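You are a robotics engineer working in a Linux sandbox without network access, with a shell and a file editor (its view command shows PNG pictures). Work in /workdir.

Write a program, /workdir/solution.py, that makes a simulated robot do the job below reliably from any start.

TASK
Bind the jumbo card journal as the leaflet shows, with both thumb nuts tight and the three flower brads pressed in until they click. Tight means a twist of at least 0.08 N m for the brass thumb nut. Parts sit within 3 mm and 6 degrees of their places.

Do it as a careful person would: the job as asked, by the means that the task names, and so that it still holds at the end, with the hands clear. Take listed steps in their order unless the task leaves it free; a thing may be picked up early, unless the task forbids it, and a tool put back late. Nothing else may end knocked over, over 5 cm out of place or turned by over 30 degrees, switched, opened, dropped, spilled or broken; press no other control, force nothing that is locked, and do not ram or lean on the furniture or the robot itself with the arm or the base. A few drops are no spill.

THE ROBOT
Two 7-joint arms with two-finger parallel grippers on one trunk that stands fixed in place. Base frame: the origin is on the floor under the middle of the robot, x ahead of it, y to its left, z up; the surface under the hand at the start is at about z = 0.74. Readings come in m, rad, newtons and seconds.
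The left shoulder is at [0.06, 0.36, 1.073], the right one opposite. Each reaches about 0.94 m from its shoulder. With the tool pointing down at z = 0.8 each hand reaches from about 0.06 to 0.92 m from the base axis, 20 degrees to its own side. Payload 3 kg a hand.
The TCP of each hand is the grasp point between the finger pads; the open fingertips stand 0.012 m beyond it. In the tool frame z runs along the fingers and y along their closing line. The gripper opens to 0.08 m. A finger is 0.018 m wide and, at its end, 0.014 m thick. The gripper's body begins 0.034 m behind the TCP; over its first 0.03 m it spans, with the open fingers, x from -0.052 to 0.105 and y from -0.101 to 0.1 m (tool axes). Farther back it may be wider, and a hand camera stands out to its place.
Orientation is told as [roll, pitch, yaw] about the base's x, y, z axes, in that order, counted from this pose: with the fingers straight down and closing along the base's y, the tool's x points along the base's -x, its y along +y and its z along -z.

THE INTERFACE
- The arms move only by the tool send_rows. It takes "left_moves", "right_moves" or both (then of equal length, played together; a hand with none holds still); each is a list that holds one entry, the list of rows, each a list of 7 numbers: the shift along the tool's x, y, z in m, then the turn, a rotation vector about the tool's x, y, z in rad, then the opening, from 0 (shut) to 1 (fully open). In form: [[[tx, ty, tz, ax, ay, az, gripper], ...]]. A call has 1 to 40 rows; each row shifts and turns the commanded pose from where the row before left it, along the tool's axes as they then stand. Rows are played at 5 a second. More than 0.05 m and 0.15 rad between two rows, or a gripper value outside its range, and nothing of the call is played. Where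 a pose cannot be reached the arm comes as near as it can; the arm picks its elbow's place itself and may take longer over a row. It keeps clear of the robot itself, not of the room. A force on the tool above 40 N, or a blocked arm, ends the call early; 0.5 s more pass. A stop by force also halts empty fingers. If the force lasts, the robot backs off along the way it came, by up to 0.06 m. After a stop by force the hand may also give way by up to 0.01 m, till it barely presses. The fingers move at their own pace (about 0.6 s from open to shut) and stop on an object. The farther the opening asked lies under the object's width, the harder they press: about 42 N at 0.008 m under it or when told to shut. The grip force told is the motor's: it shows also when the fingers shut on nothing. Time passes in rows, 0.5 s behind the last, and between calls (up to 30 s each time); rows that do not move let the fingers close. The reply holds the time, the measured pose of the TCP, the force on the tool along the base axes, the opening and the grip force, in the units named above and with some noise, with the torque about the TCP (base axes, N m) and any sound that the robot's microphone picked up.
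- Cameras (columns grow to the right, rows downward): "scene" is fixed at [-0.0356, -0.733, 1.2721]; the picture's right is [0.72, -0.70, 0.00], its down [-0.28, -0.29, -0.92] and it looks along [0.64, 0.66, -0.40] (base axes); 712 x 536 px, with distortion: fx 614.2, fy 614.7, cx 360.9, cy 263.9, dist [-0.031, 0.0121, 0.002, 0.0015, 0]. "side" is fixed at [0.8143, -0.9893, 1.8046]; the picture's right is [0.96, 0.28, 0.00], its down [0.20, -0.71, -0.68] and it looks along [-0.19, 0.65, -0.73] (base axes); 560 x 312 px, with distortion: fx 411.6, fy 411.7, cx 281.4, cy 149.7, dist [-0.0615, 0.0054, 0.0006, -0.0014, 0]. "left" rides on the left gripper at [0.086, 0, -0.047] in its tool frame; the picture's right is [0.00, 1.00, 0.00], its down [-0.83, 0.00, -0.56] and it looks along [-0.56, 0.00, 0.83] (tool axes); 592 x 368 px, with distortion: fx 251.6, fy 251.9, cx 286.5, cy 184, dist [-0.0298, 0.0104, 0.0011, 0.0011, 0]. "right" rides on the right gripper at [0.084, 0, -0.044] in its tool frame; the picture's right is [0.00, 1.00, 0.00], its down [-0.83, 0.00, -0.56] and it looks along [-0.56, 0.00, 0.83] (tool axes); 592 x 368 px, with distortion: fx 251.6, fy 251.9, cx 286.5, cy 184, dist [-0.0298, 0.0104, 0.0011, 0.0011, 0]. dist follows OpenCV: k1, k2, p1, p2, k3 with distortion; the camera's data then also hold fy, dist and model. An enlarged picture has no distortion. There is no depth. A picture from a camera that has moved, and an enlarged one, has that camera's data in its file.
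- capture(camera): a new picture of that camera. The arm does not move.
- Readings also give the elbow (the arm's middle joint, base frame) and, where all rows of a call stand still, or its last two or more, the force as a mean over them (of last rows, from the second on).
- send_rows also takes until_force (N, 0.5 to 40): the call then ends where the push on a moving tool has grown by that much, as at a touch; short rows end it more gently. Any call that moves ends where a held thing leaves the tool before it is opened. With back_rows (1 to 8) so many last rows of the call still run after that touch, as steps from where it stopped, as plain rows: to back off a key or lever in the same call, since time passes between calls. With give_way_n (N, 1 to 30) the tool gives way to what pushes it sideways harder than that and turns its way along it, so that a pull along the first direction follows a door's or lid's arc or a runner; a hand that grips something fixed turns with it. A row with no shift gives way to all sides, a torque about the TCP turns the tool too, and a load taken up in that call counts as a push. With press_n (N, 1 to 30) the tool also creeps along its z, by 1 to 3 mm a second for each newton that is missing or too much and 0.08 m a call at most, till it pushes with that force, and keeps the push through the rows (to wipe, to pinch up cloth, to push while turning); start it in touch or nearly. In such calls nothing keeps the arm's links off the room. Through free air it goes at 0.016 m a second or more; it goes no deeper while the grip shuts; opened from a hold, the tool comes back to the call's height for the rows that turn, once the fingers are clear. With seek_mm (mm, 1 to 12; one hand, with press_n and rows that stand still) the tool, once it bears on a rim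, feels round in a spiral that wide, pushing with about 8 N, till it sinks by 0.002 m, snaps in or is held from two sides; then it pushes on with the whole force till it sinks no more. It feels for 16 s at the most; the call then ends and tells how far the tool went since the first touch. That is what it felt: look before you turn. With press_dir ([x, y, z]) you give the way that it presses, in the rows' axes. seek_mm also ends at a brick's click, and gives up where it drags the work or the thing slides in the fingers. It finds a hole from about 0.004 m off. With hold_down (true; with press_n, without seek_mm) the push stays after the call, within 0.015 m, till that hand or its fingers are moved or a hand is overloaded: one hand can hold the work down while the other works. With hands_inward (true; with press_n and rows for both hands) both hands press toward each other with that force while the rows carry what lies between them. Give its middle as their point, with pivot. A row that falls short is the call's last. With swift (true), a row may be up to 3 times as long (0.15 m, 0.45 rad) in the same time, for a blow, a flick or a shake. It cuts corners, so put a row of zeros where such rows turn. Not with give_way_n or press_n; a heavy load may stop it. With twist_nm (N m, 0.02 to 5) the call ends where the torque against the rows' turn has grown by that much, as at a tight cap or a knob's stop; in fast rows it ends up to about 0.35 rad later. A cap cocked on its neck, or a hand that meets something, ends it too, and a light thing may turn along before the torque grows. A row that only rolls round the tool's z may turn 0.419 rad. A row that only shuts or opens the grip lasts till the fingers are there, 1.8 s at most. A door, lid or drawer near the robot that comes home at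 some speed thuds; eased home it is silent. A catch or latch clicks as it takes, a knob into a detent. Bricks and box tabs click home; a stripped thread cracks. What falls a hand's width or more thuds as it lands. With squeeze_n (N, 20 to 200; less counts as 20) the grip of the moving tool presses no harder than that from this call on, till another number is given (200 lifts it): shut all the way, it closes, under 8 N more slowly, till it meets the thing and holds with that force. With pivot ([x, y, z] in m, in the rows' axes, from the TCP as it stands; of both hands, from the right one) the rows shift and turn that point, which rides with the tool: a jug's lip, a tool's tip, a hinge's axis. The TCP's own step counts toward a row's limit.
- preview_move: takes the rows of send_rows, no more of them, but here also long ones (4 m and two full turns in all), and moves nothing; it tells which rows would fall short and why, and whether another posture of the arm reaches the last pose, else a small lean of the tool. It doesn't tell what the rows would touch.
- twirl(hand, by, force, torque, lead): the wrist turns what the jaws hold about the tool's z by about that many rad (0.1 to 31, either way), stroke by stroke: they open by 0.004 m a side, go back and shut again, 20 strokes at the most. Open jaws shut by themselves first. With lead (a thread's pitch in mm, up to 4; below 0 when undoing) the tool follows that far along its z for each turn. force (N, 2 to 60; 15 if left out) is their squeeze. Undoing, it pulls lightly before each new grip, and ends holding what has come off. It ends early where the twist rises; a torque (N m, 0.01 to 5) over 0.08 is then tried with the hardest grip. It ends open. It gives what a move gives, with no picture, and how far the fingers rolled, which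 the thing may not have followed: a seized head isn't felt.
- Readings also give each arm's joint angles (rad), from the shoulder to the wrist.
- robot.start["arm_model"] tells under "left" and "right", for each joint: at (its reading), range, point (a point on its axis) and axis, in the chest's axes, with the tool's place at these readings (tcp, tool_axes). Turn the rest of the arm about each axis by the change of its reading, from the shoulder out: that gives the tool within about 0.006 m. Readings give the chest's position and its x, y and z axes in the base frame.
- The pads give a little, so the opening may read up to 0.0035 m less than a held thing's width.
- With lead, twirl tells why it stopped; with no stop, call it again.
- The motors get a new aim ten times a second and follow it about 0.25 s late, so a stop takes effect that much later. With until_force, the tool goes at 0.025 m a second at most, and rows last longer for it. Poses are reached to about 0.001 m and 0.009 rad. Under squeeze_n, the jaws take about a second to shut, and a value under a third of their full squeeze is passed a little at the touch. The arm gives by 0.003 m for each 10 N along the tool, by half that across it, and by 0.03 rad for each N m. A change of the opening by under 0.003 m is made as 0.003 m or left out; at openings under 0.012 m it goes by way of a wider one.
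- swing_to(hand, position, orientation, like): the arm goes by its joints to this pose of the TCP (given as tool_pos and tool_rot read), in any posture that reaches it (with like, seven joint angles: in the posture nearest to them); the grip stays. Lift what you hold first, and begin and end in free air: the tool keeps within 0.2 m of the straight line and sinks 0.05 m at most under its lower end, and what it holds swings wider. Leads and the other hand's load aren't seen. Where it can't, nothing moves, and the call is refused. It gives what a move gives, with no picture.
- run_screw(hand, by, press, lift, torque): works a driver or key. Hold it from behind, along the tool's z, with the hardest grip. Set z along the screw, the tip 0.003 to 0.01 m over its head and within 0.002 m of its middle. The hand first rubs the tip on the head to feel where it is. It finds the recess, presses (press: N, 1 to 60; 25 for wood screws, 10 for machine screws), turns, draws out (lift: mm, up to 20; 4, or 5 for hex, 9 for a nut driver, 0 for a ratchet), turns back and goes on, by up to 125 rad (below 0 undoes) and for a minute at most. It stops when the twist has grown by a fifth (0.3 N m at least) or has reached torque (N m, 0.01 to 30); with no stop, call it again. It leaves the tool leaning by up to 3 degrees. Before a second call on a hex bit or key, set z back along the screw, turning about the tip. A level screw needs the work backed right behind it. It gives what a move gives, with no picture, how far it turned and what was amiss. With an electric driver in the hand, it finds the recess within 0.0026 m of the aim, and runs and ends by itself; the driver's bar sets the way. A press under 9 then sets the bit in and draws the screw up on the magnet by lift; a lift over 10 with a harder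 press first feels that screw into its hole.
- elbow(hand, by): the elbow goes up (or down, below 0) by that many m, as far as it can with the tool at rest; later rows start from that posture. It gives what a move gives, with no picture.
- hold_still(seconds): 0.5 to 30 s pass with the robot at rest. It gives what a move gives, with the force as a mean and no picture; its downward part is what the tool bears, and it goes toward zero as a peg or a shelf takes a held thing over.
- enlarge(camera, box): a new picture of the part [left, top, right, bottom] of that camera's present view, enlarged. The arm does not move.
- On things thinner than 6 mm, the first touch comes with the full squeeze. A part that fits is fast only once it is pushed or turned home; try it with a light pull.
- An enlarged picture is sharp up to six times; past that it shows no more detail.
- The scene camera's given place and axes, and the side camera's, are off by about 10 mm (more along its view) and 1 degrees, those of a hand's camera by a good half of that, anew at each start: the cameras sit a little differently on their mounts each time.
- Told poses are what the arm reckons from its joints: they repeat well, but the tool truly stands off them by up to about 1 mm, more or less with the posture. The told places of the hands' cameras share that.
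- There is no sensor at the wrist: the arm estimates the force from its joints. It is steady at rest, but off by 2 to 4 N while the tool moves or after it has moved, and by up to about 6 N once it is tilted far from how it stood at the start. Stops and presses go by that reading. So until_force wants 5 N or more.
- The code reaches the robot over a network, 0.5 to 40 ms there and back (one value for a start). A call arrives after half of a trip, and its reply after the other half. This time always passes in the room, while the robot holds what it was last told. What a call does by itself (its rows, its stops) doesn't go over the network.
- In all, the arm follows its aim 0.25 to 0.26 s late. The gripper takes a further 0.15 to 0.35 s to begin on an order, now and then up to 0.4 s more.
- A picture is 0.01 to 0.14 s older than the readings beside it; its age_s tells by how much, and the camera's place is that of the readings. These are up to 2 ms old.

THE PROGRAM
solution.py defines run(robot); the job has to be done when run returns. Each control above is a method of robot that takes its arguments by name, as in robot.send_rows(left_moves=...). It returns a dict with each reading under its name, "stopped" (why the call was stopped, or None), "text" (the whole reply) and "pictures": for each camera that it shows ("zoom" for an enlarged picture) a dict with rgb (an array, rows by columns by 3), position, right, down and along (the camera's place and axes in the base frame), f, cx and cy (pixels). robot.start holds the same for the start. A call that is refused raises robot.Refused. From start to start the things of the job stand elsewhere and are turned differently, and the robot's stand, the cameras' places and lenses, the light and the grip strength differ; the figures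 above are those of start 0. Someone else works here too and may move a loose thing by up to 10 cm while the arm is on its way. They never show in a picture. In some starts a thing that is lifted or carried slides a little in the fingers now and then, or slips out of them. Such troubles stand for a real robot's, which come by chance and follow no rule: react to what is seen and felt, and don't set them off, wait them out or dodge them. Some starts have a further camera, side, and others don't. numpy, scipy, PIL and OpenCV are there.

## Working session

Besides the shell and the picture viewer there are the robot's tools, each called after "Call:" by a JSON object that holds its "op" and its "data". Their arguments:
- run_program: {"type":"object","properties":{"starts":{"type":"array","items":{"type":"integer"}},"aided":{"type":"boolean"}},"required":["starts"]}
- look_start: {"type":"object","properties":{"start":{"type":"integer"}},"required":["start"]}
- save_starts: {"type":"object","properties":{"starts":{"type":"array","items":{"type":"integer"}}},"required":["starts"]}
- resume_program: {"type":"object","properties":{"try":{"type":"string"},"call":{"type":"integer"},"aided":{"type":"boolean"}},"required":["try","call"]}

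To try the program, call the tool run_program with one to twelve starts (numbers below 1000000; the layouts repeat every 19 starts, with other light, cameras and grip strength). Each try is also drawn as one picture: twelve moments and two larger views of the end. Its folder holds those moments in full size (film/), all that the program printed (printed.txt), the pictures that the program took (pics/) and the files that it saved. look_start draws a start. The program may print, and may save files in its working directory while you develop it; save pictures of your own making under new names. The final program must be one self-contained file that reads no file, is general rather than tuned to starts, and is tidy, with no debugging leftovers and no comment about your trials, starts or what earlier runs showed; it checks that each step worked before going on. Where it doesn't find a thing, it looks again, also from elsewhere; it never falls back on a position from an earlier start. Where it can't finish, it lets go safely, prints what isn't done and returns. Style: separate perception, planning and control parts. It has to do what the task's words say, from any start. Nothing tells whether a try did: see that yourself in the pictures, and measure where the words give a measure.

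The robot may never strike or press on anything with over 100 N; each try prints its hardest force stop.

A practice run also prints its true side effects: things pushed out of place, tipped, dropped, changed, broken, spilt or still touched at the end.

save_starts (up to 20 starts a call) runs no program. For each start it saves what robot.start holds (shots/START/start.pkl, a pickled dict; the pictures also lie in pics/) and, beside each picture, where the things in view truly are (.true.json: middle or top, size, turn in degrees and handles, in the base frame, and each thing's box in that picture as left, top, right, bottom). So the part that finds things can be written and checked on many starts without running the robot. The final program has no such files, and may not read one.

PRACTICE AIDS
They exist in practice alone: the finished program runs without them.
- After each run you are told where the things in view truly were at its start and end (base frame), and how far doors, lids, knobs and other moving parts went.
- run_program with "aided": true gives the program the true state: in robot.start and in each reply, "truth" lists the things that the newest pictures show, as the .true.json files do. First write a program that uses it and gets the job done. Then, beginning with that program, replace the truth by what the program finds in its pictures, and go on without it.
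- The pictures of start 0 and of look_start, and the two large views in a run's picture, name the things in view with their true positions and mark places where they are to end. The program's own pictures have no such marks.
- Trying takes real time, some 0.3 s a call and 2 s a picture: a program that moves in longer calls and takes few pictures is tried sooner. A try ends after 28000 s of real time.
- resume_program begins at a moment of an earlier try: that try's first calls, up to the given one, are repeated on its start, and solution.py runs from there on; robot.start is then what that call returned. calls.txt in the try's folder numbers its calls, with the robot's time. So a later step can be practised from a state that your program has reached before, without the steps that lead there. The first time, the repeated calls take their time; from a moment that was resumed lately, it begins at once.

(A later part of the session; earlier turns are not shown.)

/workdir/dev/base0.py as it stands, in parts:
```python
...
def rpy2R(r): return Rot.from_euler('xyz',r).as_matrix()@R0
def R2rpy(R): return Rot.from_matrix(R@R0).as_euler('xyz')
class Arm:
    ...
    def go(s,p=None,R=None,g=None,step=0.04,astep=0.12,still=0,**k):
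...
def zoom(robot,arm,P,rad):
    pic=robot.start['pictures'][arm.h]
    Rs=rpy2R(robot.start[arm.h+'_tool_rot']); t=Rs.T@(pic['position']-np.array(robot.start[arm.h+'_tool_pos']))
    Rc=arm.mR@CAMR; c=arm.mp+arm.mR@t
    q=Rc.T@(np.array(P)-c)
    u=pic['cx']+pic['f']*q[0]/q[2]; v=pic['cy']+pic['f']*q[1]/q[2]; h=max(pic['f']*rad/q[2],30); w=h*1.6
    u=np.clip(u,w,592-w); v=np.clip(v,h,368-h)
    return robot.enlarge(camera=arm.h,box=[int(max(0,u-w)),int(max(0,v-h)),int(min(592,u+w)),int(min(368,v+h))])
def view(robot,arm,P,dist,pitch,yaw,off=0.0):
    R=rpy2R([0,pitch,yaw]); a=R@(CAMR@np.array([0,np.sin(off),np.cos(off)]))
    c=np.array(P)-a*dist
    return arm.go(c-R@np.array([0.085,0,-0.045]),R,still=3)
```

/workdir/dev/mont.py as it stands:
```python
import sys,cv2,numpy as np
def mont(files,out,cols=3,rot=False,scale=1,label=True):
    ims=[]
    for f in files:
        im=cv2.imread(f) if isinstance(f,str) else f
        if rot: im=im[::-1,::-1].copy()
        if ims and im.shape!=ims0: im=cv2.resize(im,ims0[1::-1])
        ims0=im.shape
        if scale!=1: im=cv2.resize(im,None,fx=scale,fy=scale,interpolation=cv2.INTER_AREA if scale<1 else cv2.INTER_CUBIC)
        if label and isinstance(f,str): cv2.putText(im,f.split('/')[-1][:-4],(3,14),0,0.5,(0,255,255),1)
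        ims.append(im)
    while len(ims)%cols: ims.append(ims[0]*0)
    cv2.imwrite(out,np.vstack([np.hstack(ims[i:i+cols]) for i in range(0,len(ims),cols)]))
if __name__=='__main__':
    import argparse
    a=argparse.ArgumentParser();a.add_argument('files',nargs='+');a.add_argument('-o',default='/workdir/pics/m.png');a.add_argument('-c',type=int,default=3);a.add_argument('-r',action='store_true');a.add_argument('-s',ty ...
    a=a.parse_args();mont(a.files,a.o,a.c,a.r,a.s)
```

View /workdir/pics/m.png

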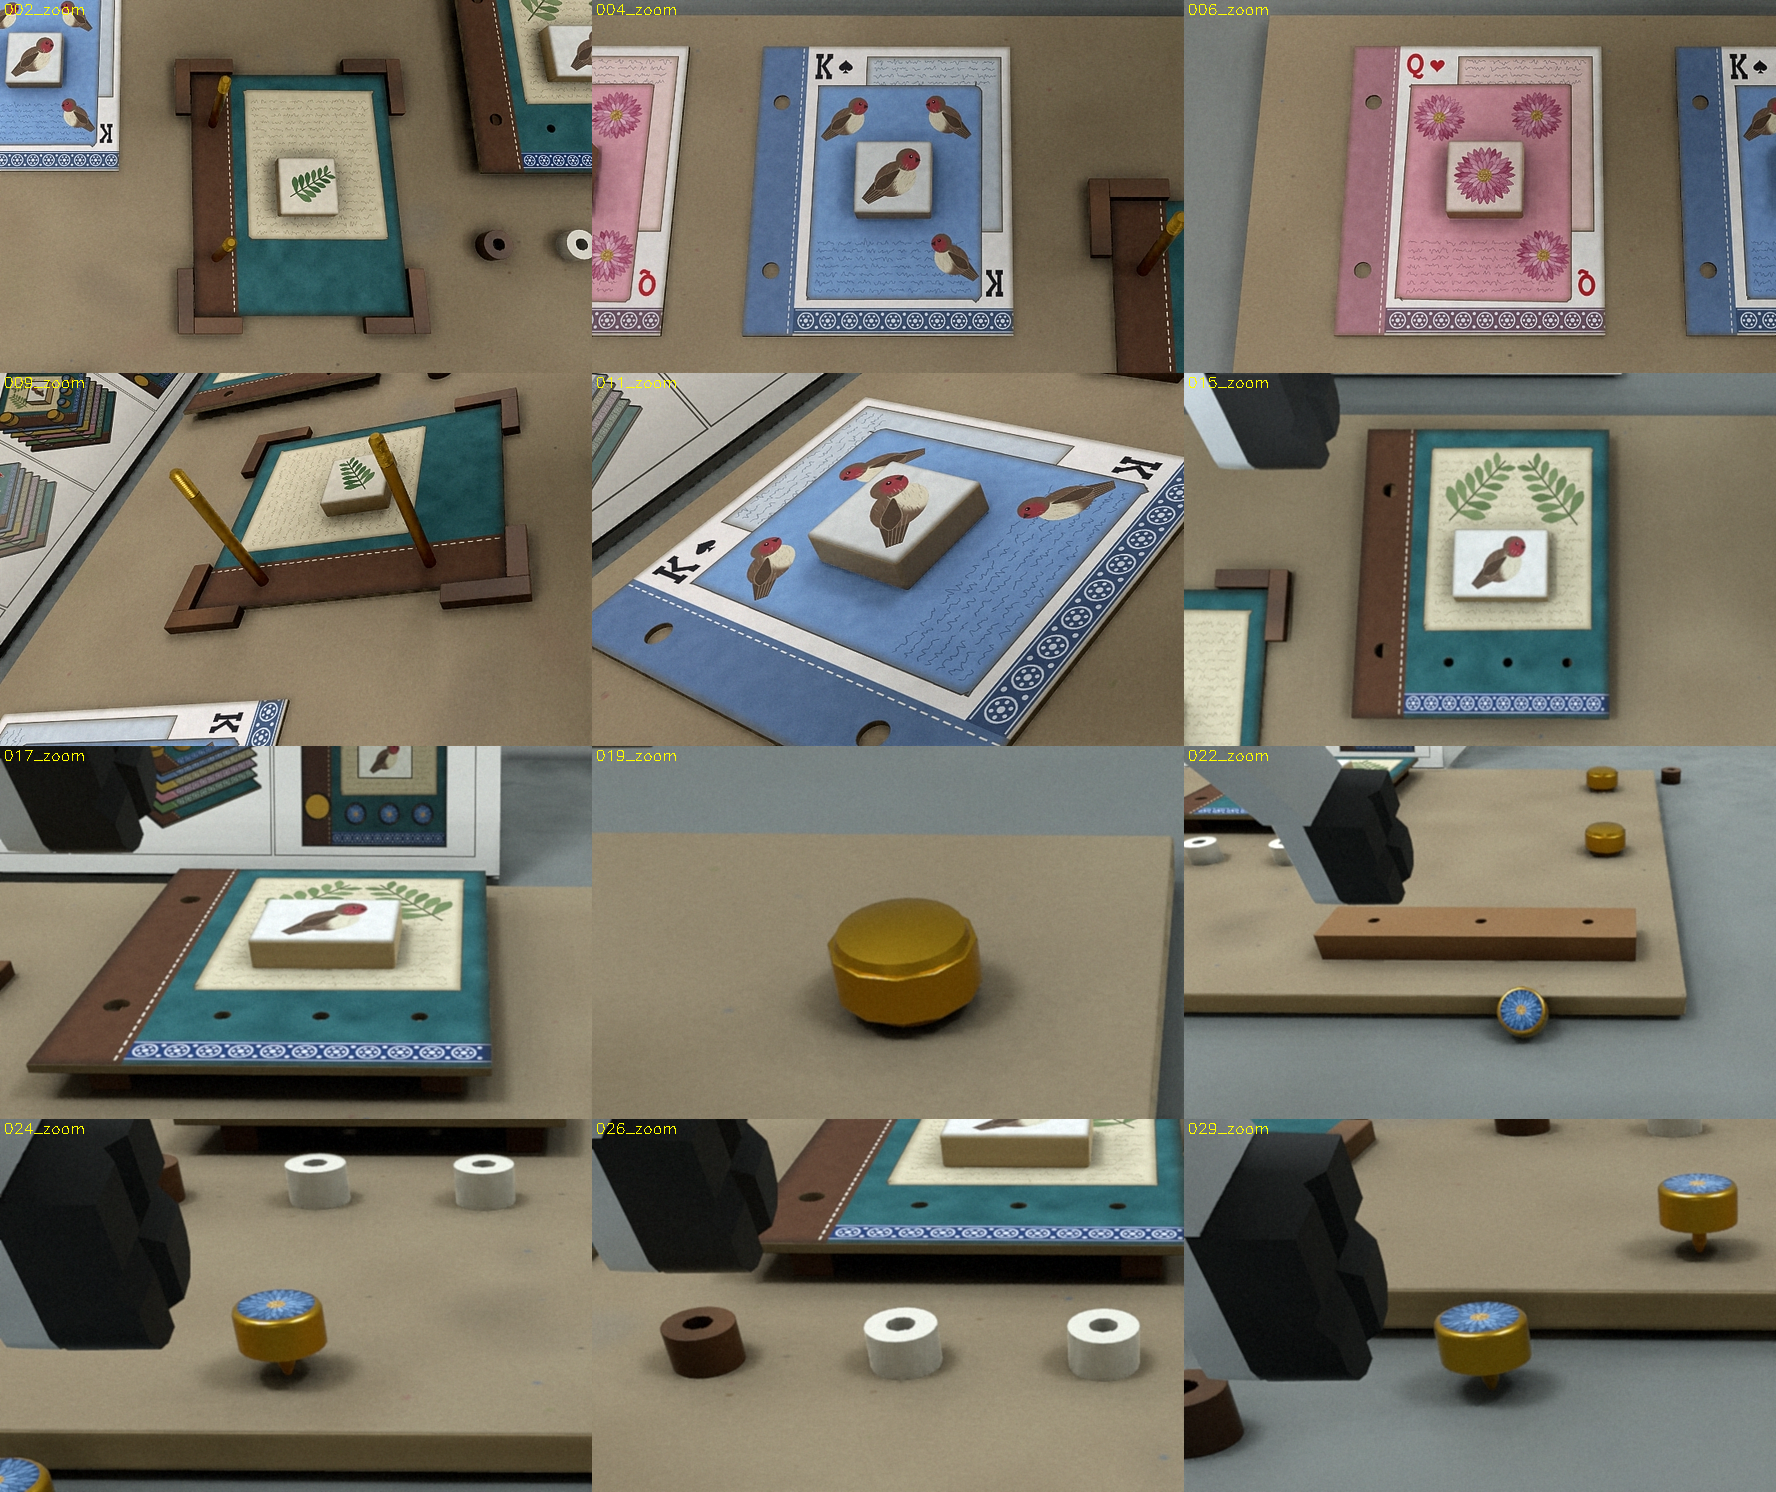

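```bash
cd /workdir; cat dev/base0.py > solution.py; cat >> solution.py <<'E'
def szoom(robot,P,rad):
    pic=robot.start['pictures']['scene']; d=np.array(P)-pic['position']
    z=d@pic['along']; u=pic['cx']+pic['f']*(d@pic['right'])/z; v=pic['cy']+pic['f']*(d@pic['down'])/z; h=pic['f']*rad/z; w=h*1.33
    return robot.enlarge(camera='scene',box=[int(max(0,u-w)),int(max(0,v-h)),int(u+w),int(v+h)])
def run(robot):
    L=Arm(robot,'left');R=Arm(robot,'right')
    pic=robot.start['pictures']['scene']
    P=pic['position']+0.6*pic['along']
    y=pic['along']; z=pic['down']; x=np.cross(y,z); M=np.c_[x,y,z]
    for a,g,rads in ((0,1,[0.11,0.035]),(0.9,1,[0.11,0.035]),(1.5708,1,[0.11]),(1.5708,0.1,[0.035])):
        d=R.go(P,M@Rot.from_rotvec([0,0,a]).as_matrix(),g=g,still=6)
        print(d['right_tool_pos'],d['right_tool_rot'],d['right_finger_gap'])
        for r in rads: szoom(robot,P+R.R@[0,0,-0.05 if r>0.05 else -0.01],r)
    d=R.go(g=0,still=6); print(d['text'])
    robot.capture(camera='right')
    robot.enlarge(camera='right',box=[206,268,366,368])
    d=R.go(g=0.25,still=6); print(d['right_finger_gap'])
    robot.enlarge(camera='right',box=[206,268,366,368])
E
```

```text
(no output)
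```

Call:
{"op": "run_program", "data": {"starts": [0], "aided": true}}

```text
start 0: the program ran to its end; ended at 17 s after 15 calls; force stops 0; side effects: none; picture: runs/004_start0/film.png
truly, at the start (base frame, m): brown spacer bead middle [0.685, -0.13, 0.754], turned -90.0 degrees; brown spacer bead middle [0.57, -0.091, 0.754], turned -130.0 degrees; green fern page middle [0.549, 0.11, 0.753], turned -78.0 degrees; white spacer bead middle [0.685, -0.214, 0.754], turned -90.0 degrees; white spacer bead middle [0.605, -0.029, 0.754], turned -178.0 degrees; pink aster page middle [0.787, 0.25, 0.755], turned -90.0 degrees; brown spacer bead middle [0.871, -0.413, 0.744], turned 63.0 degrees; brown spacer bead middle [0.523, -0.102, 0.744], turned 71.0 degrees; yellow daisy page middle [0.572, 0.282, 0.755], turned 83.0 degrees; white spacer bead middle [0.685, -0.172, 0.754], turned -90.0 degrees; white spacer bead middle [0.467, -0.059, 0.744], turned -45.0 degrees; blue finch page middle [0.787, 0.115, 0.755], turned -90.0 degrees; brown spacer bead middle [0.464, -0.167, 0.744], turned 93.0 degrees; brown spacer bead middle [0.487, -0.24, 0.744], turned 51.0 degrees; front cover middle [0.787, -0.18, 0.764], turned -90.0 degrees; brass thumb nut middle [0.813, -0.364, 0.757], turned 95.0 degrees
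truly, at the end (base frame, m): brown spacer bead middle [0.685, -0.13, 0.754], turned -90.0 degrees; brown spacer bead middle [0.57, -0.091, 0.754], turned -130.0 degrees; green fern page middle [0.549, 0.11, 0.753], turned -78.0 degrees; white spacer bead middle [0.685, -0.214, 0.754], turned -90.0 degrees; white spacer bead middle [0.605, -0.029, 0.754], turned -178.0 degrees; pink aster page middle [0.787, 0.25, 0.755], turned -90.0 degrees; brown spacer bead middle [0.871, -0.413, 0.744], turned 63.0 degrees; brown spacer bead middle [0.523, -0.102, 0.744], turned 71.0 degrees; yellow daisy page middle [0.572, 0.282, 0.755], turned 83.0 degrees; white spacer bead middle [0.685, -0.172, 0.754], turned -90.0 degrees; white spacer bead middle [0.467, -0.059, 0.744], turned -45.0 degrees; blue finch page middle [0.787, 0.115, 0.755], turned -90.0 degrees; brown spacer bead middle [0.464, -0.167, 0.744], turned 93.0 degrees; brown spacer bead middle [0.487, -0.24, 0.744], turned 51.0 degrees; front cover middle [0.787, -0.18, 0.764], turned -90.0 degrees; brass thumb nut middle [0.813, -0.364, 0.757], turned 95.0 degrees
[0.3475, -0.3374, 1.0334] [-0.405, 0.0, -0.766] 0.08
[0.3471, -0.3378, 1.0333] [-0.269, -0.316, -1.623] 0.08
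[0.3475, -0.3373, 1.0337] [0.0, -0.41, -2.339] 0.08
[0.3475, -0.3372, 1.0338] [0.0, -0.41, -2.339] 0.007
time_s: 14.7
left_tool_pos: [0.664, 0.1313, 1.0547]
left_tool_rot: [0.0, 0.0, 0.0]
left_contact_force: [-0.4, -0.2, -0.3]
left_mean force: [-0.36, -0.27, -0.37]
left_wrist_torque: [0.05, -0.24, 0.08]
left_finger_gap: 0.08
left_gripper_force: 0.0
left_joint angles: [0.332, 0.309, 0.035, 1.698, -0.012, 1.134, 0.37]
left_elbow: [0.2241, 0.3001, 1.3489]
right_tool_pos: [0.3475, -0.3372, 1.0338]
right_tool_rot: [0.0, -0.41, -2.339]
right_contact_force: [-1.0, 0.2, 0.1]
right_mean force: [-1.09, 0.27, 0.16]
right_wrist_torque: [-0.02, -0.14, 0.04]
right_finger_gap: 0.0
right_gripper_force: 31.5
right_joint angles: [-0.745, -0.899, 0.897, 2.674, 0.326, 1.412, 2.072]
right_elbow: [-0.0551, -0.1671, 1.3101]
right joints allow a turn about the tool's z of: [0.524, -6.283]
chest position: [-0.0002, 0.0, 1.0729]
chest axes: [[1.0, 0.0, 0.0], [0.0, 1.0, 0.0], [0.0, 0.0, 1.0]]
0.0198
```

```bash
cd /workdir; python3 dev/mont.py runs/004_start0/pics/*zoom.png; for f in runs/004_start0/pics/*zoom.json; do echo $f $(cat $f | cut -c130-); done
```

```text
runs/004_start0/pics/002_zoom.json .6591, -0.3978], "f": 1455.4, "cx": 357.5, "cy": 392.2, "age_s": 0.09}
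runs/004_start0/pics/003_zoom.json .6591, -0.3978], "f": 4598.0, "cx": 359.3, "cy": 351.1, "age_s": 0.054}
runs/004_start0/pics/006_zoom.json .6591, -0.3978], "f": 1455.4, "cx": 357.5, "cy": 392.2, "age_s": 0.055}
runs/004_start0/pics/007_zoom.json .6591, -0.3978], "f": 4598.0, "cx": 359.3, "cy": 351.1, "age_s": 0.075}
runs/004_start0/pics/009_zoom.json .6591, -0.3978], "f": 1455.4, "cx": 357.5, "cy": 392.2, "age_s": 0.084}
runs/004_start0/pics/012_zoom.json .6591, -0.3978], "f": 4598.0, "cx": 359.3, "cy": 351.1, "age_s": 0.103}
runs/004_start0/pics/015_zoom.json -0.6085, -0.5337], "f": 918.4, "cx": 298.7, "cy": -306.8, "age_s": 0.012}
runs/004_start0/pics/017_zoom.json -0.6085, -0.5337], "f": 918.4, "cx": 298.7, "cy": -306.8, "age_s": 0.028}
```

View /workdir/pics/m.png

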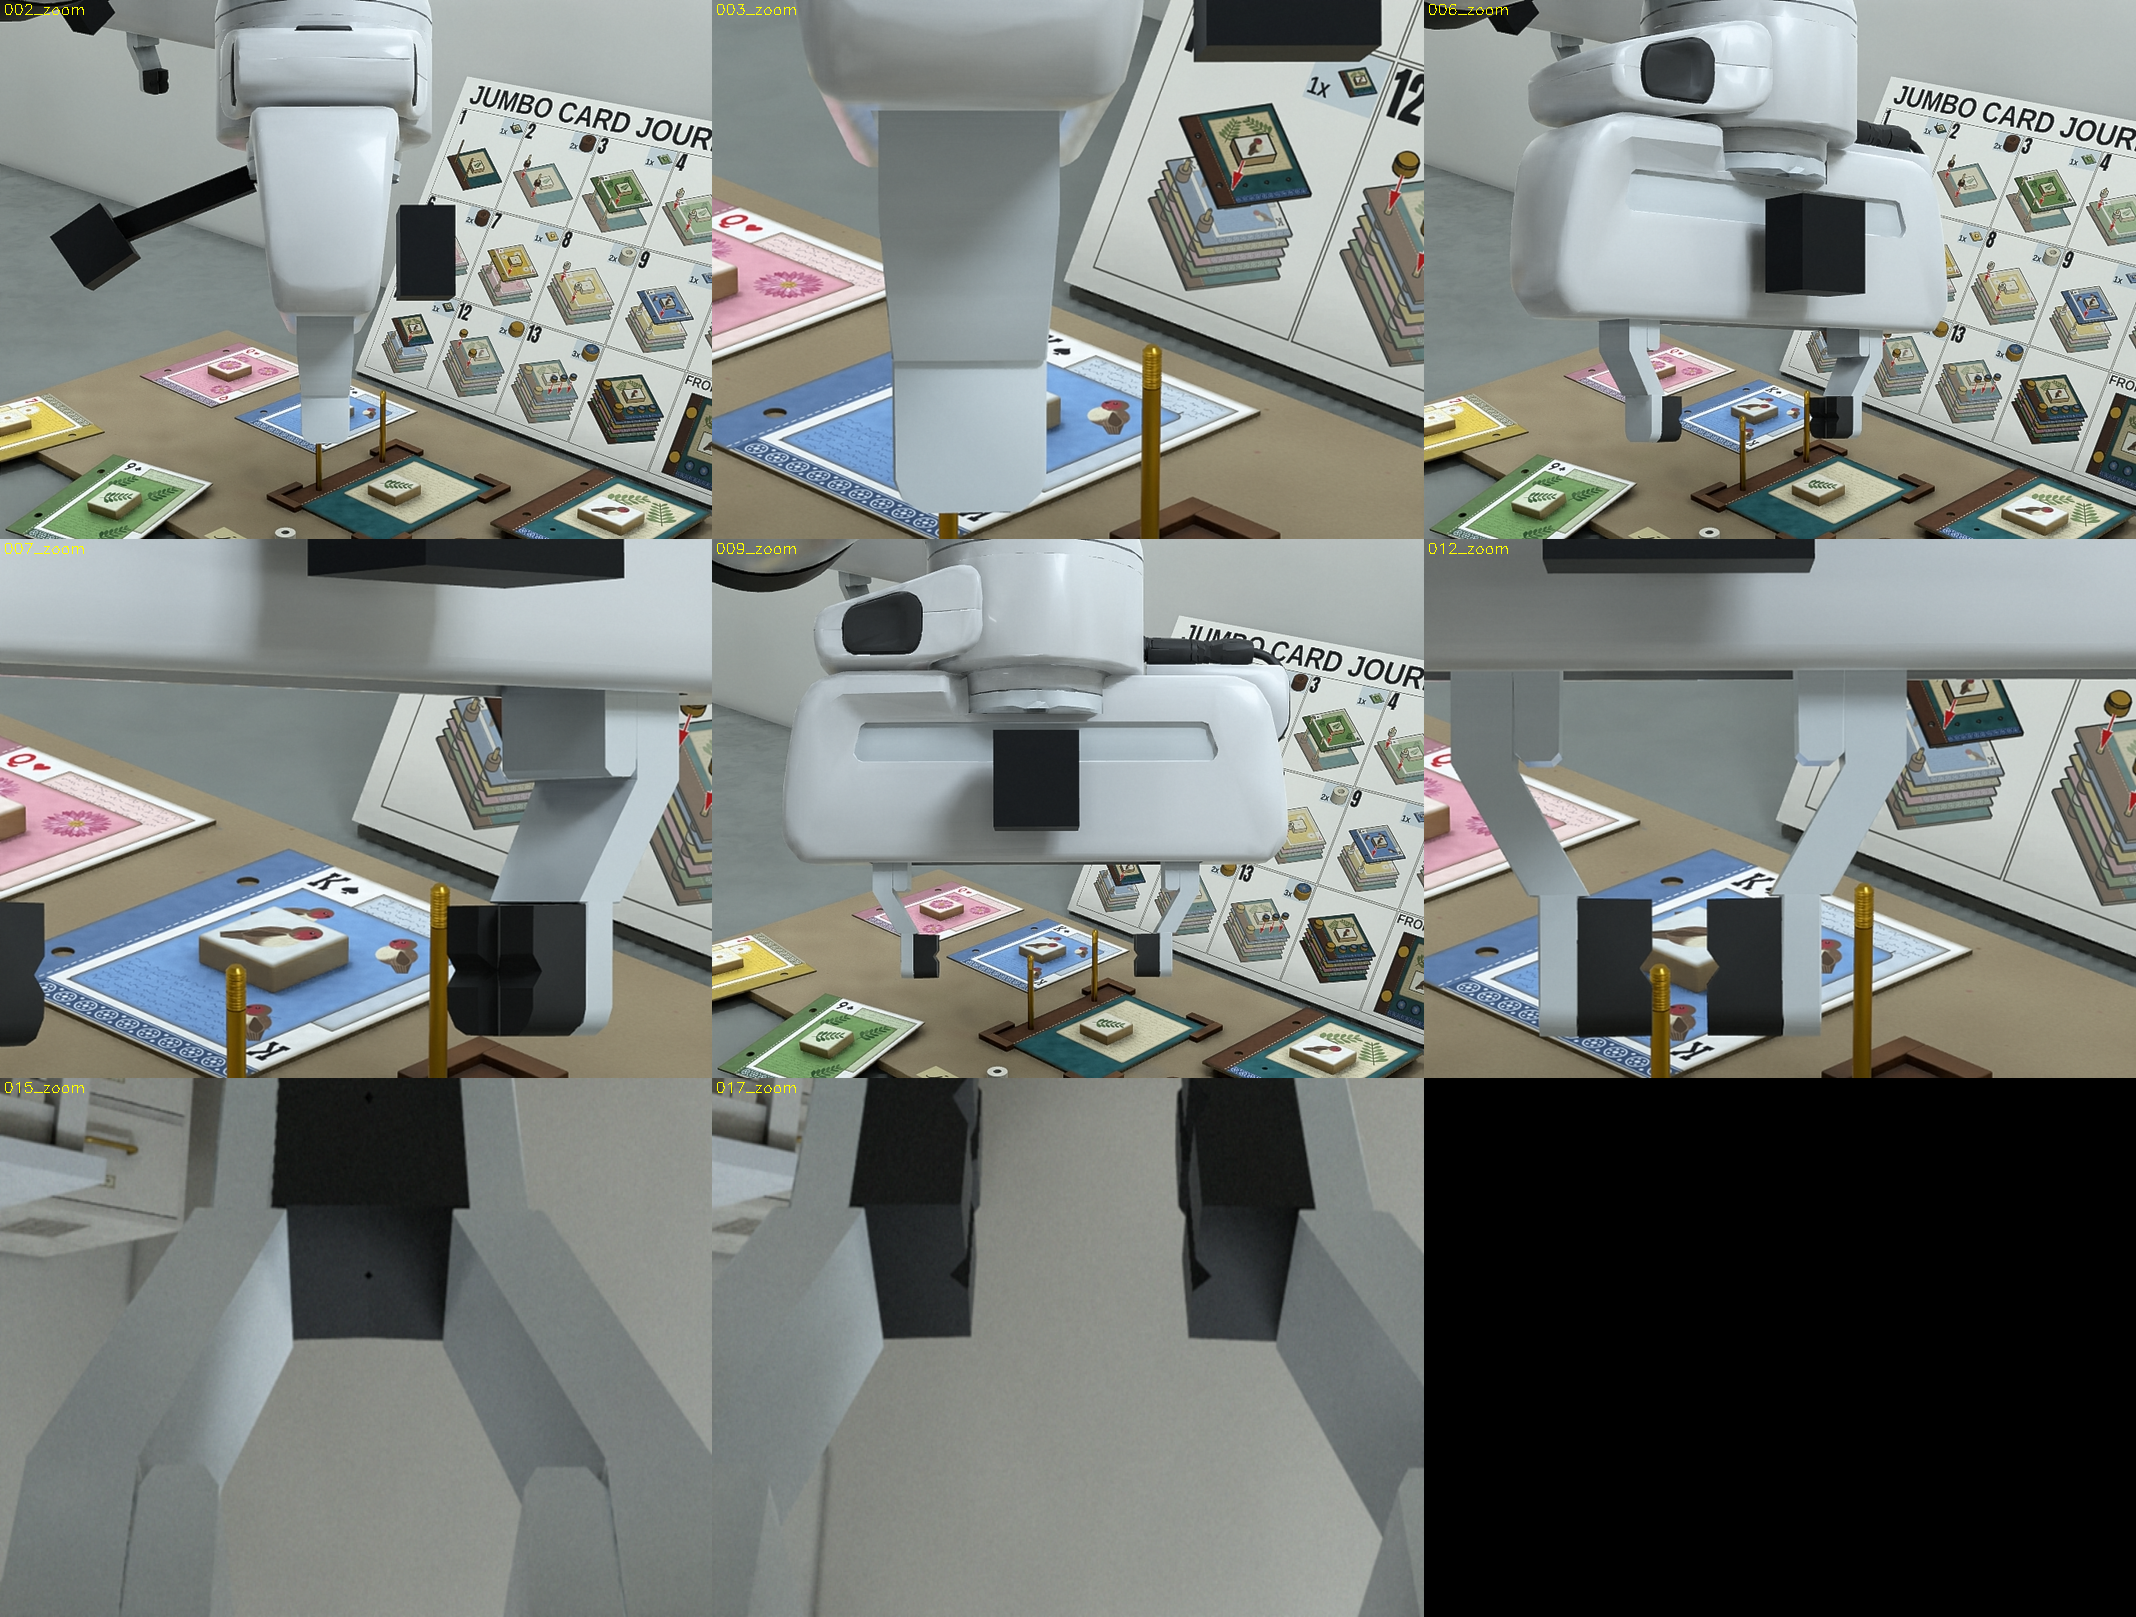

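```bash
cd /workdir
python3 - <<'E'
import pickle,numpy as np
R0=np.diag([-1.,1,-1])
for s in range(0,20,2):
    d=pickle.load(open(f'/workdir/shots/{s}/start.pkl','rb'))
    print(s,*[((R0@(d['pictures'][h]['position']-d[h+'_tool_pos'])).round(4),(R0@d['pictures'][h]['along']).round(3),d['pictures'][h]['f'],d['pictures'][h]['cx'],d['pictures'][h]['cy'],float(d['pictures'][h]['dist'][0])) for h in ('left','right')])
E
cat dev/base0.py > solution.py; cat >> solution.py <<'E'
def run(robot):
    t0=time.time()
    L=Arm(robot,'left');R=Arm(robot,'right')
    out={'start':robot.start,'survey':[],'cal':[],'fing':[]}
    cov=[t for t in robot.start['truth'] if t['name']=='front cover'][0]['centre']
    C=np.array([cov[0]-0.063,cov[1]+0.16,0.76])
    def rec(k,A,d,cam='zoom'): out[k].append(dict(hand=A.h,pic=d['pictures'][cam],p=A.mp,R=A.mR,q=A.last[A.h+'_joint angles'],gap=A.last[A.h+'_finger_gap']))
    for cx,pitch in ((0.65,0.0),(0.5,0.45)):
        for A,y in ((R,-0.22),(L,0.22)):
            M=rpy2R([0,pitch,0]); A.go(np.array([cx,y,1.11])-M@[0.085,0,-0.045],M,still=2)
        for A in (L,R):
            rec('survey',A,robot.capture(camera=A.h),A.h)
            for j in range(2):
                for i in range(3):
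                    rec('survey',A,robot.enlarge(camera=A.h,box=[i*184,j*124,i*184+224,j*124+140]))
    for A,s in ((L,1),(R,-1)):
        O=R if A is L else L
        O.go([0.45,-s*0.4,1.05],rpy2R([0,0,0]))
        for pitch,yaw,dist in ((0,-s*1.5,0.2),(0.45,-s*0.8,0.24),(0,-s*0.4,0.2),(0.4,s*0.2,0.22),(0,s*0.9,0.2),(0,0,0.33)):
            view(robot,A,C,dist,pitch,yaw,-0.1)
            rec('cal',A,zoom(robot,A,C,0.085))
        for g in (1,0.25):
            A.go(g=g,still=5); rec('fing',A,robot.enlarge(camera=A.h,box=[140,188,440,368] if g==1 else [206,250,366,350]))
    pickle.dump(out,open('data.pkl','wb'))
    print('real',t0,time.time()-t0)
E
```

```text
0 (array([ 0.0855,  0.0007, -0.0467]), array([-0.563, -0.001,  0.826]), 251.6, 286.5, 184.0, -0.0298) (array([ 0.0842,  0.0009, -0.0444]), array([-0.563, -0.001,  0.827]), 251.6, 286.5, 184.0, -0.0298)
2 (array([ 0.0859, -0.0004, -0.0468]), array([-0.564,  0.001,  0.826]), 251.6, 286.5, 184.0, -0.0298) (array([ 0.085 , -0.0003, -0.0473]), array([-0.563,  0.   ,  0.827]), 251.6, 286.5, 184.0, -0.0298)
4 (array([ 0.0861,  0.0006, -0.0468]), array([-0.562,  0.001,  0.827]), 251.6, 286.5, 184.0, -0.0298) (array([ 0.0866, -0.0004, -0.0473]), array([-0.562,  0.001,  0.827]), 251.6, 286.5, 184.0, -0.0298)
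6 (array([ 0.0863,  0.0004, -0.047 ]), array([-0.561, -0.   ,  0.828]), 251.6, 286.5, 184.0, -0.0298) (array([ 0.0866, -0.0005, -0.0472]), array([-0.562, -0.   ,  0.827]), 251.6, 286.5, 184.0, -0.0298)
8 (array([ 0.0854,  0.0001, -0.0473]), array([-0.562,  0.001,  0.827]), 251.6, 286.5, 184.0, -0.0298) (array([ 0.0863,  0.0006, -0.0471]), array([-0.562,  0.   ,  0.827]), 251.6, 286.5, 184.0, -0.0298)
10 (array([ 0.0866,  0.0001, -0.0469]), array([-0.561,  0.001,  0.828]), 251.6, 286.5, 184.0, -0.0298) (array([ 0.086 , -0.0014, -0.0472]), array([-0.562,  0.   ,  0.827]), 251.6, 286.5, 184.0, -0.0298)
12 (array([ 0.0864,  0.0006, -0.047 ]), array([-0.563,  0.   ,  0.827]), 251.6, 286.5, 184.0, -0.0298) (array([ 0.0839, -0.0005, -0.0435]), array([-0.563,  0.   ,  0.827]), 251.6, 286.5, 184.0, -0.0298)
14 (array([ 0.0861,  0.0006, -0.0471]), array([-0.562,  0.002,  0.828]), 251.6, 286.5, 184.0, -0.0298) (array([ 0.0865,  0.    , -0.0474]), array([-0.561,  0.001,  0.828]), 251.6, 286.5, 184.0, -0.0298)
16 (array([ 0.0866, -0.0001, -0.0468]), array([-0.563, -0.   ,  0.826]), 251.6, 286.5, 184.0, -0.0298) (array([ 0.0861, -0.0008, -0.0473]), array([-0.564,  0.   ,  0.826]), 251.6, 286.5, 184.0, -0.0298)
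18 (array([ 0.0855, -0.0006, -0.047 ]), array([-0.563,  0.002,  0.826]), 251.6, 286.5, 184.0, -0.0298) (array([ 0.0847,  0.0002, -0.0476]), array([-0.563,  0.002,  0.827]), 251.6, 286.5, 184.0, -0.0298)
```

Call:
{"op": "run_program", "data": {"starts": [0,1,5,6,7,9], "aided": true}}

```text
start 0: the program ran to its end; ended at 50 s after 66 calls; force stops 0; side effects: none; picture: runs/005_start0/film.png
truly, at the start (base frame, m): brown spacer bead middle [0.685, -0.13, 0.754], turned -90.0 degrees; brown spacer bead middle [0.57, -0.091, 0.754], turned -130.0 degrees; green fern page middle [0.549, 0.11, 0.753], turned -78.0 degrees; white spacer bead middle [0.685, -0.214, 0.754], turned -90.0 degrees; white spacer bead middle [0.605, -0.029, 0.754], turned -178.0 degrees; pink aster page middle [0.787, 0.25, 0.755], turned -90.0 degrees; brown spacer bead middle [0.871, -0.413, 0.744], turned 63.0 degrees; brown spacer bead middle [0.523, -0.102, 0.744], turned 71.0 degrees; yellow daisy page middle [0.572, 0.282, 0.755], turned 83.0 degrees; white spacer bead middle [0.685, -0.172, 0.754], turned -90.0 degrees; white spacer bead middle [0.467, -0.059, 0.744], turned -45.0 degrees; blue finch page middle [0.787, 0.115, 0.755], turned -90.0 degrees; brown spacer bead middle [0.464, -0.167, 0.744], turned 93.0 degrees; brown spacer bead middle [0.487, -0.24, 0.744], turned 51.0 degrees; front cover middle [0.787, -0.18, 0.764], turned -90.0 degrees; brass thumb nut middle [0.813, -0.364, 0.757], turned 95.0 degrees
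truly, at the end (base frame, m): brown spacer bead middle [0.685, -0.13, 0.754], turned -90.0 degrees; brown spacer bead middle [0.57, -0.091, 0.754], turned -130.0 degrees; green fern page middle [0.549, 0.11, 0.753], turned -78.0 degrees; white spacer bead middle [0.685, -0.214, 0.754], turned -90.0 degrees; white spacer bead middle [0.605, -0.029, 0.754], turned -178.0 degrees; pink aster page middle [0.787, 0.25, 0.755], turned -90.0 degrees; brown spacer bead middle [0.871, -0.413, 0.744], turned 63.0 degrees; brown spacer bead middle [0.523, -0.102, 0.744], turned 71.0 degrees; yellow daisy page middle [0.572, 0.282, 0.755], turned 83.0 degrees; white spacer bead middle [0.685, -0.172, 0.754], turned -90.0 degrees; white spacer bead middle [0.467, -0.059, 0.744], turned -45.0 degrees; blue finch page middle [0.787, 0.115, 0.755], turned -90.0 degrees; brown spacer bead middle [0.464, -0.167, 0.744], turned 93.0 degrees; brown spacer bead middle [0.487, -0.24, 0.744], turned 51.0 degrees; front cover middle [0.787, -0.18, 0.764], turned -90.0 degrees; brass thumb nut middle [0.813, -0.364, 0.757], turned 95.0 degrees
real 1798712634.0288358 44.3114709854126

start 1: the program ran to its end; ended at 51 s after 66 calls; force stops 1, the hardest at 44 N; side effects: none; picture: runs/005_start1/film.png
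truly, at the start (base frame, m): brown spacer bead middle [0.748, -0.236, 0.754], turned 104.0 degrees; brown spacer bead middle [0.602, -0.236, 0.744], turned -122.0 degrees; green fern page middle [0.612, 0.035, 0.755], turned 174.0 degrees; white spacer bead middle [0.716, -0.267, 0.754], turned -15.0 degrees; white spacer bead middle [0.616, -0.172, 0.754], turned -163.0 degrees; pink aster page middle [0.832, 0.244, 0.755], turned 12.0 degrees; brown spacer bead middle [0.77, -0.438, 0.754], turned 116.0 degrees; brown spacer bead middle [0.477, -0.198, 0.744], turned 144.0 degrees; yellow daisy page middle [0.638, 0.211, 0.755], turned -130.0 degrees; white spacer bead middle [0.725, 0.003, 0.754], turned -82.0 degrees; white spacer bead middle [0.567, -0.403, 0.744], turned 168.0 degrees; blue finch page middle [0.837, 0.065, 0.755], turned -90.0 degrees; brown spacer bead middle [0.521, -0.032, 0.744], turned -17.0 degrees; brown spacer bead middle [0.675, -0.117, 0.754], turned -157.0 degrees; front cover middle [0.837, -0.23, 0.764], turned -90.0 degrees; brass thumb nut middle [0.723, -0.462, 0.75], turned -1.0 degrees
truly, at the end (base frame, m): brown spacer bead middle [0.748, -0.236, 0.754], turned 104.0 degrees; brown spacer bead middle [0.602, -0.236, 0.744], turned -122.0 degrees; green fern page middle [0.612, 0.035, 0.755], turned 174.0 degrees; white spacer bead middle [0.716, -0.267, 0.754], turned -15.0 degrees; white spacer bead middle [0.616, -0.172, 0.754], turned -163.0 degrees; pink aster page middle [0.832, 0.244, 0.755], turned 12.0 degrees; brown spacer bead middle [0.77, -0.438, 0.754], turned 116.0 degrees; brown spacer bead middle [0.477, -0.198, 0.744], turned 144.0 degrees; yellow daisy page middle [0.638, 0.211, 0.755], turned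 -130.0 degrees; white spacer bead middle [0.725, 0.003, 0.754], turned -82.0 degrees; white spacer bead middle [0.567, -0.403, 0.744], turned 168.0 degrees; blue finch page middle [0.837, 0.065, 0.755], turned -90.0 degrees; brown spacer bead middle [0.521, -0.032, 0.744], turned -17.0 degrees; brown spacer bead middle [0.675, -0.117, 0.754], turned -157.0 degrees; front cover middle [0.837, -0.23, 0.764], turned -90.0 degrees; brass thumb nut middle [0.723, -0.462, 0.75], turned -1.0 degrees
STOP stopped in row 14 (left hand): the force on the tool passed its limit at 44 N (the readings are from after the stop); the commanded pose is now the measured one
real 1798712633.8481658 45.87743043899536

start 5: the program ran to its end; ended at 53 s after 66 calls; force stops 0; side effects: none; picture: runs/005_start5/film.png
truly, at the start (base frame, m): brown spacer bead middle [0.666, -0.033, 0.754], turned -76.0 degrees; brown spacer bead middle [0.658, -0.248, 0.754], turned -148.0 degrees; green fern page middle [0.643, 0.215, 0.755], turned -90.0 degrees; white spacer bead middle [0.817, 0.016, 0.754], turned -121.0 degrees; white spacer bead middle [0.585, -0.028, 0.754], turned -103.0 degrees; pink aster page middle [0.798, 0.383, 0.755], turned -131.0 degrees; brown spacer bead middle [0.693, -0.237, 0.754], turned -17.0 degrees; brown spacer bead middle [0.441, -0.064, 0.744], turned 122.0 degrees; yellow daisy page middle [0.612, 0.432, 0.755], turned -33.0 degrees; white spacer bead middle [0.853, 0.057, 0.754], turned 101.0 degrees; white spacer bead middle [0.585, -0.13, 0.754], turned -23.0 degrees; blue finch page middle [0.787, 0.215, 0.755], turned -90.0 degrees; brown spacer bead middle [0.503, -0.06, 0.744], turned -114.0 degrees; brown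 spacer bead middle [0.533, 0.015, 0.744], turned 126.0 degrees; front cover middle [0.787, -0.08, 0.764], turned -90.0 degrees; brass thumb nut middle [0.752, -0.264, 0.757], turned -112.0 degrees
truly, at the end (base frame, m): brown spacer bead middle [0.666, -0.033, 0.754], turned -76.0 degrees; brown spacer bead middle [0.658, -0.248, 0.754], turned -148.0 degrees; green fern page middle [0.643, 0.215, 0.755], turned -90.0 degrees; white spacer bead middle [0.817, 0.016, 0.754], turned -121.0 degrees; white spacer bead middle [0.585, -0.028, 0.754], turned -103.0 degrees; pink aster page middle [0.798, 0.383, 0.755], turned -131.0 degrees; brown spacer bead middle [0.693, -0.237, 0.754], turned -17.0 degrees; brown spacer bead middle [0.441, -0.064, 0.744], turned 122.0 degrees; yellow daisy page middle [0.612, 0.432, 0.755], turned -33.0 degrees; white spacer bead middle [0.853, 0.057, 0.754], turned 101.0 degrees; white spacer bead middle [0.585, -0.13, 0.754], turned -23.0 degrees; blue finch page middle [0.787, 0.215, 0.755], turned -90.0 degrees; brown spacer bead middle [0.503, -0.06, 0.744], turned -114.0 degrees; brown spacer bead middle [0.533, 0.015, 0.744], turned 126.0 degrees; front cover middle [0.787, -0.08, 0.764], turned -90.0 degrees; brass thumb nut middle [0.752, -0.264, 0.757], turned -112.0 degrees
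real 1798712644.3845696 45.515599966049194

start 6: the program ran to its end; ended at 56 s after 66 calls; force stops 0; side effects: none; picture: runs/005_start6/film.png
truly, at the start (base frame, m): brown spacer bead middle [0.764, -0.153, 0.754], turned -34.0 degrees; brown spacer bead middle [0.503, -0.159, 0.744], turned -126.0 degrees; green fern page middle [0.593, 0.065, 0.755], turned -90.0 degrees; white spacer bead middle [0.758, -0.09, 0.754], turned -125.0 degrees; white spacer bead middle [0.476, -0.095, 0.744], turned -21.0 degrees; pink aster page middle [0.785, 0.257, 0.755], turned 60.0 degrees; brown spacer bead middle [0.67, -0.341, 0.754], turned 137.0 degrees; brown spacer bead middle [0.383, -0.242, 0.744], turned 25.0 degrees; yellow daisy page middle [0.53, 0.224, 0.755], turned -97.0 degrees; white spacer bead middle [0.773, -0.033, 0.754], turned -112.0 degrees; white spacer bead middle [0.505, -0.404, 0.744], turned 139.0 degrees; blue finch page middle [0.737, 0.065, 0.755], turned -90.0 degrees; brown spacer bead middle [0.44, -0.193, 0.744], turned -31.0 degrees; brown spacer bead middle [0.556, -0.066, 0.754], turned -70.0 degrees; front cover middle [0.737, -0.23, 0.764], turned -90.0 degrees; brass thumb nut middle [0.758, -0.479, 0.747], turned -168.0 degrees
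truly, at the end (base frame, m): brown spacer bead middle [0.764, -0.153, 0.754], turned -34.0 degrees; brown spacer bead middle [0.503, -0.159, 0.744], turned -126.0 degrees; green fern page middle [0.593, 0.065, 0.755], turned -90.0 degrees; white spacer bead middle [0.758, -0.09, 0.754], turned -125.0 degrees; white spacer bead middle [0.476, -0.095, 0.744], turned -21.0 degrees; pink aster page middle [0.785, 0.257, 0.755], turned 60.0 degrees; brown spacer bead middle [0.67, -0.341, 0.754], turned 137.0 degrees; brown spacer bead middle [0.383, -0.242, 0.744], turned 25.0 degrees; yellow daisy page middle [0.53, 0.224, 0.755], turned -97.0 degrees; white spacer bead middle [0.773, -0.033, 0.754], turned -112.0 degrees; white spacer bead middle [0.505, -0.404, 0.744], turned 139.0 degrees; blue finch page middle [0.737, 0.065, 0.755], turned -90.0 degrees; brown spacer bead middle [0.44, -0.193, 0.744], turned -31.0 degrees; brown spacer bead middle [0.556, -0.066, 0.754], turned -70.0 degrees; front cover middle [0.737, -0.23, 0.764], turned -90.0 degrees; brass thumb nut middle [0.758, -0.479, 0.747], turned -168.0 degrees
real 1798712634.1351128 48.57787346839905

start 7: the program ran to its end; ended at 53 s after 66 calls; force stops 0; side effects: none; picture: runs/005_start7/film.png
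truly, at the start (base frame, m): brown spacer bead middle [0.813, -0.111, 0.754], turned 55.0 degrees; brown spacer bead middle [0.446, -0.404, 0.744], turned 1.0 degrees; green fern page middle [0.631, 0.06, 0.755], turned -173.0 degrees; white spacer bead middle [0.833, -0.044, 0.754], turned 92.0 degrees; white spacer bead middle [0.397, -0.3, 0.744], turned -142.0 degrees; pink aster page middle [0.856, 0.235, 0.755], turned -150.0 degrees; brown spacer bead middle [0.83, -0.314, 0.754], turned -15.0 degrees; brown spacer bead middle [0.554, -0.082, 0.744], turned -40.0 degrees; yellow daisy page middle [0.578, 0.244, 0.755], turned 21.0 degrees; white spacer bead middle [0.854, -0.126, 0.754], turned 20.0 degrees; white spacer bead middle [0.494, 0.031, 0.744], turned -130.0 degrees; blue finch page middle [0.787, 0.065, 0.755], turned -90.0 degrees; brown spacer bead middle [0.568, -0.463, 0.744], turned 136.0 degrees; brown spacer bead middle [0.477, -0.04, 0.744], turned -163.0 degrees; front cover middle [0.787, -0.23, 0.764], turned -90.0 degrees; brass thumb nut middle [0.876, -0.369, 0.749], turned 165.0 degrees
truly, at the end (base frame, m): brown spacer bead middle [0.813, -0.111, 0.754], turned 55.0 degrees; brown spacer bead middle [0.446, -0.404, 0.744], turned 1.0 degrees; green fern page middle [0.631, 0.06, 0.755], turned -173.0 degrees; white spacer bead middle [0.833, -0.044, 0.754], turned 92.0 degrees; white spacer bead middle [0.397, -0.3, 0.744], turned -142.0 degrees; pink aster page middle [0.856, 0.235, 0.755], turned -150.0 degrees; brown spacer bead middle [0.83, -0.314, 0.754], turned -15.0 degrees; brown spacer bead middle [0.554, -0.082, 0.744], turned -40.0 degrees; yellow daisy page middle [0.578, 0.244, 0.755], turned 21.0 degrees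; white spacer bead middle [0.854, -0.126, 0.754], turned 20.0 degrees; white spacer bead middle [0.494, 0.031, 0.744], turned -130.0 degrees; blue finch page middle [0.787, 0.065, 0.755], turned -90.0 degrees; brown spacer bead middle [0.568, -0.463, 0.744], turned 136.0 degrees; brown spacer bead middle [0.477, -0.04, 0.744], turned -163.0 degrees; front cover middle [0.787, -0.23, 0.764], turned -90.0 degrees; brass thumb nut middle [0.876, -0.369, 0.749], turned 165.0 degrees
real 1798712645.0556307 46.87406277656555

start 9: the program ran to its end; ended at 52 s after 66 calls; force stops 0; side effects: none; picture: runs/005_start9/film.png
truly, at the start (base frame, m): brown spacer bead middle [0.629, -0.094, 0.754], turned -76.0 degrees; brown spacer bead middle [0.56, 0.043, 0.754], turned 169.0 degrees; green fern page middle [0.593, 0.165, 0.755], turned -90.0 degrees; white spacer bead middle [0.759, 0.045, 0.754], turned 44.0 degrees; white spacer bead middle [0.384, -0.237, 0.744], turned -22.0 degrees; pink aster page middle [0.728, 0.327, 0.755], turned 83.0 degrees; brown spacer bead middle [0.691, -0.357, 0.748], turned -16.0 degrees; brown spacer bead middle [0.473, 0.048, 0.744], turned -50.0 degrees; yellow daisy page middle [0.569, 0.331, 0.755], turned -169.0 degrees; white spacer bead middle [0.623, -0.147, 0.754], turned 38.0 degrees; white spacer bead middle [0.502, 0.192, 0.747], turned -83.0 degrees; blue finch page middle [0.737, 0.165, 0.755], turned -90.0 degrees; brown spacer bead middle [0.571, -0.282, 0.754], turned -14.0 degrees; brown spacer bead middle [0.46, 0.008, 0.744], turned 54.0 degrees; front cover middle [0.737, -0.13, 0.764], turned -90.0 degrees; brass thumb nut middle [0.683, -0.238, 0.757], turned 33.0 degrees
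truly, at the end (base frame, m): brown spacer bead middle [0.629, -0.094, 0.754], turned -76.0 degrees; brown spacer bead middle [0.56, 0.043, 0.754], turned 169.0 degrees; green fern page middle [0.593, 0.165, 0.755], turned -90.0 degrees; white spacer bead middle [0.759, 0.045, 0.754], turned 44.0 degrees; white spacer bead middle [0.384, -0.237, 0.744], turned -22.0 degrees; pink aster page middle [0.728, 0.327, 0.755], turned 83.0 degrees; brown spacer bead middle [0.691, -0.357, 0.748], turned -16.0 degrees; brown spacer bead middle [0.473, 0.048, 0.744], turned -50.0 degrees; yellow daisy page middle [0.569, 0.331, 0.755], turned -169.0 degrees; white spacer bead middle [0.623, -0.147, 0.754], turned 38.0 degrees; white spacer bead middle [0.502, 0.192, 0.747], turned -83.0 degrees; blue finch page middle [0.737, 0.165, 0.755], turned -90.0 degrees; brown spacer bead middle [0.571, -0.282, 0.754], turned -14.0 degrees; brown spacer bead middle [0.46, 0.008, 0.744], turned 54.0 degrees; front cover middle [0.737, -0.13, 0.764], turned -90.0 degrees; brass thumb nut middle [0.683, -0.238, 0.757], turned 33.0 degrees
real 1798712633.8419833 45.673492431640625
```

```bash
cd /workdir; ls runs; du -sh runs/*; df -h .
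```

```text
002_start0
003_start0
004_start0
005_start0
005_start1
005_start5
005_start6
005_start7
005_start9
11M	runs/002_start0
8.9M	runs/003_start0
9.0M	runs/004_start0
51M	runs/005_start0
49M	runs/005_start1
50M	runs/005_start5
49M	runs/005_start6
49M	runs/005_start7
51M	runs/005_start9
Filesystem      Size  Used Avail Use% Mounted on
/dev/vda        252G  1.8G   80G   3% /
```

```bash
cd /workdir; python3 - <<'E'
import pickle,numpy as np,cv2,sys
sys.path.insert(0,'dev')
from mont import mont
from base0 import *
d=pickle.load(open('runs/005_start1/data.pkl','rb'))
for c in d['cal']: print(c['hand'],c['p'],R2rpy(c['R']).round(2),c['q'])
mont([c['pic']['rgb'][...,::-1].copy() for c in d['survey'][::7]+d['cal'][:6]+d['fing'][:2]],'pics/m.png',3)
E
```

```text
left [ 0.7524 -0.0329  0.9039] [-0.03  0.04 -1.36] [0.461, 1.299, 0.246, 0.403, -0.246, 1.499, -0.806]
left [ 0.7516 -0.0337  0.9047] [-0.03  0.04 -1.36] [0.468, 1.306, 0.227, 0.386, -0.227, 1.506, -0.801]
left [0.7377 0.0023 0.8535] [-0.2  -0.36 -0.91] [0.086, 0.909, 0.456, 1.443, 0.012, 0.642, -0.618]
left [ 0.7656 -0.0078  0.8697] [-0.34  0.01 -0.59] [0.321, 1.349, 0.314, 0.433, 0.028, 1.442, -0.19]
left [7.243e-01 6.000e-04 8.427e-01] [-0.51 -0.06  0.2 ] [0.162, 0.841, 0.363, 1.597, 0.312, 0.422, 0.281]
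left [0.6657 0.0963 0.9127] [-0.28 -0.44 -0.66] [-0.304, 0.557, 0.707, 2.023, 0.195, 0.386, -0.62]
right [ 0.7727 -0.0802  0.8899] [-0.   0.   1.5] [0.255, 0.913, 0.187, 1.152, -0.168, 1.089, -1.051]
right [ 0.7829 -0.0663  0.9003] [0.04 0.15 1.27] [0.386, 1.26, 0.089, 0.459, -0.175, 1.55, -0.831]
right [ 0.7637 -0.1057  0.8546] [ 0.15 -0.26  0.84] [0.117, 0.829, 0.239, 1.466, 0.145, 0.728, -0.689]
right [ 0.7935 -0.0959  0.8693] [0.27 0.09 0.49] [0.246, 1.302, 0.133, 0.478, 0.115, 1.503, -0.208]
right [ 0.7506 -0.1032  0.8438] [ 0.4  -0.05 -0.28] [0.25, 0.766, 0.093, 1.618, 0.478, 0.538, 0.192]
right [ 0.6859 -0.1855  0.925 ] [ 0.22 -0.35  0.59] [-0.056, 0.415, 0.305, 2.002, 0.412, 0.536, -0.75]
```

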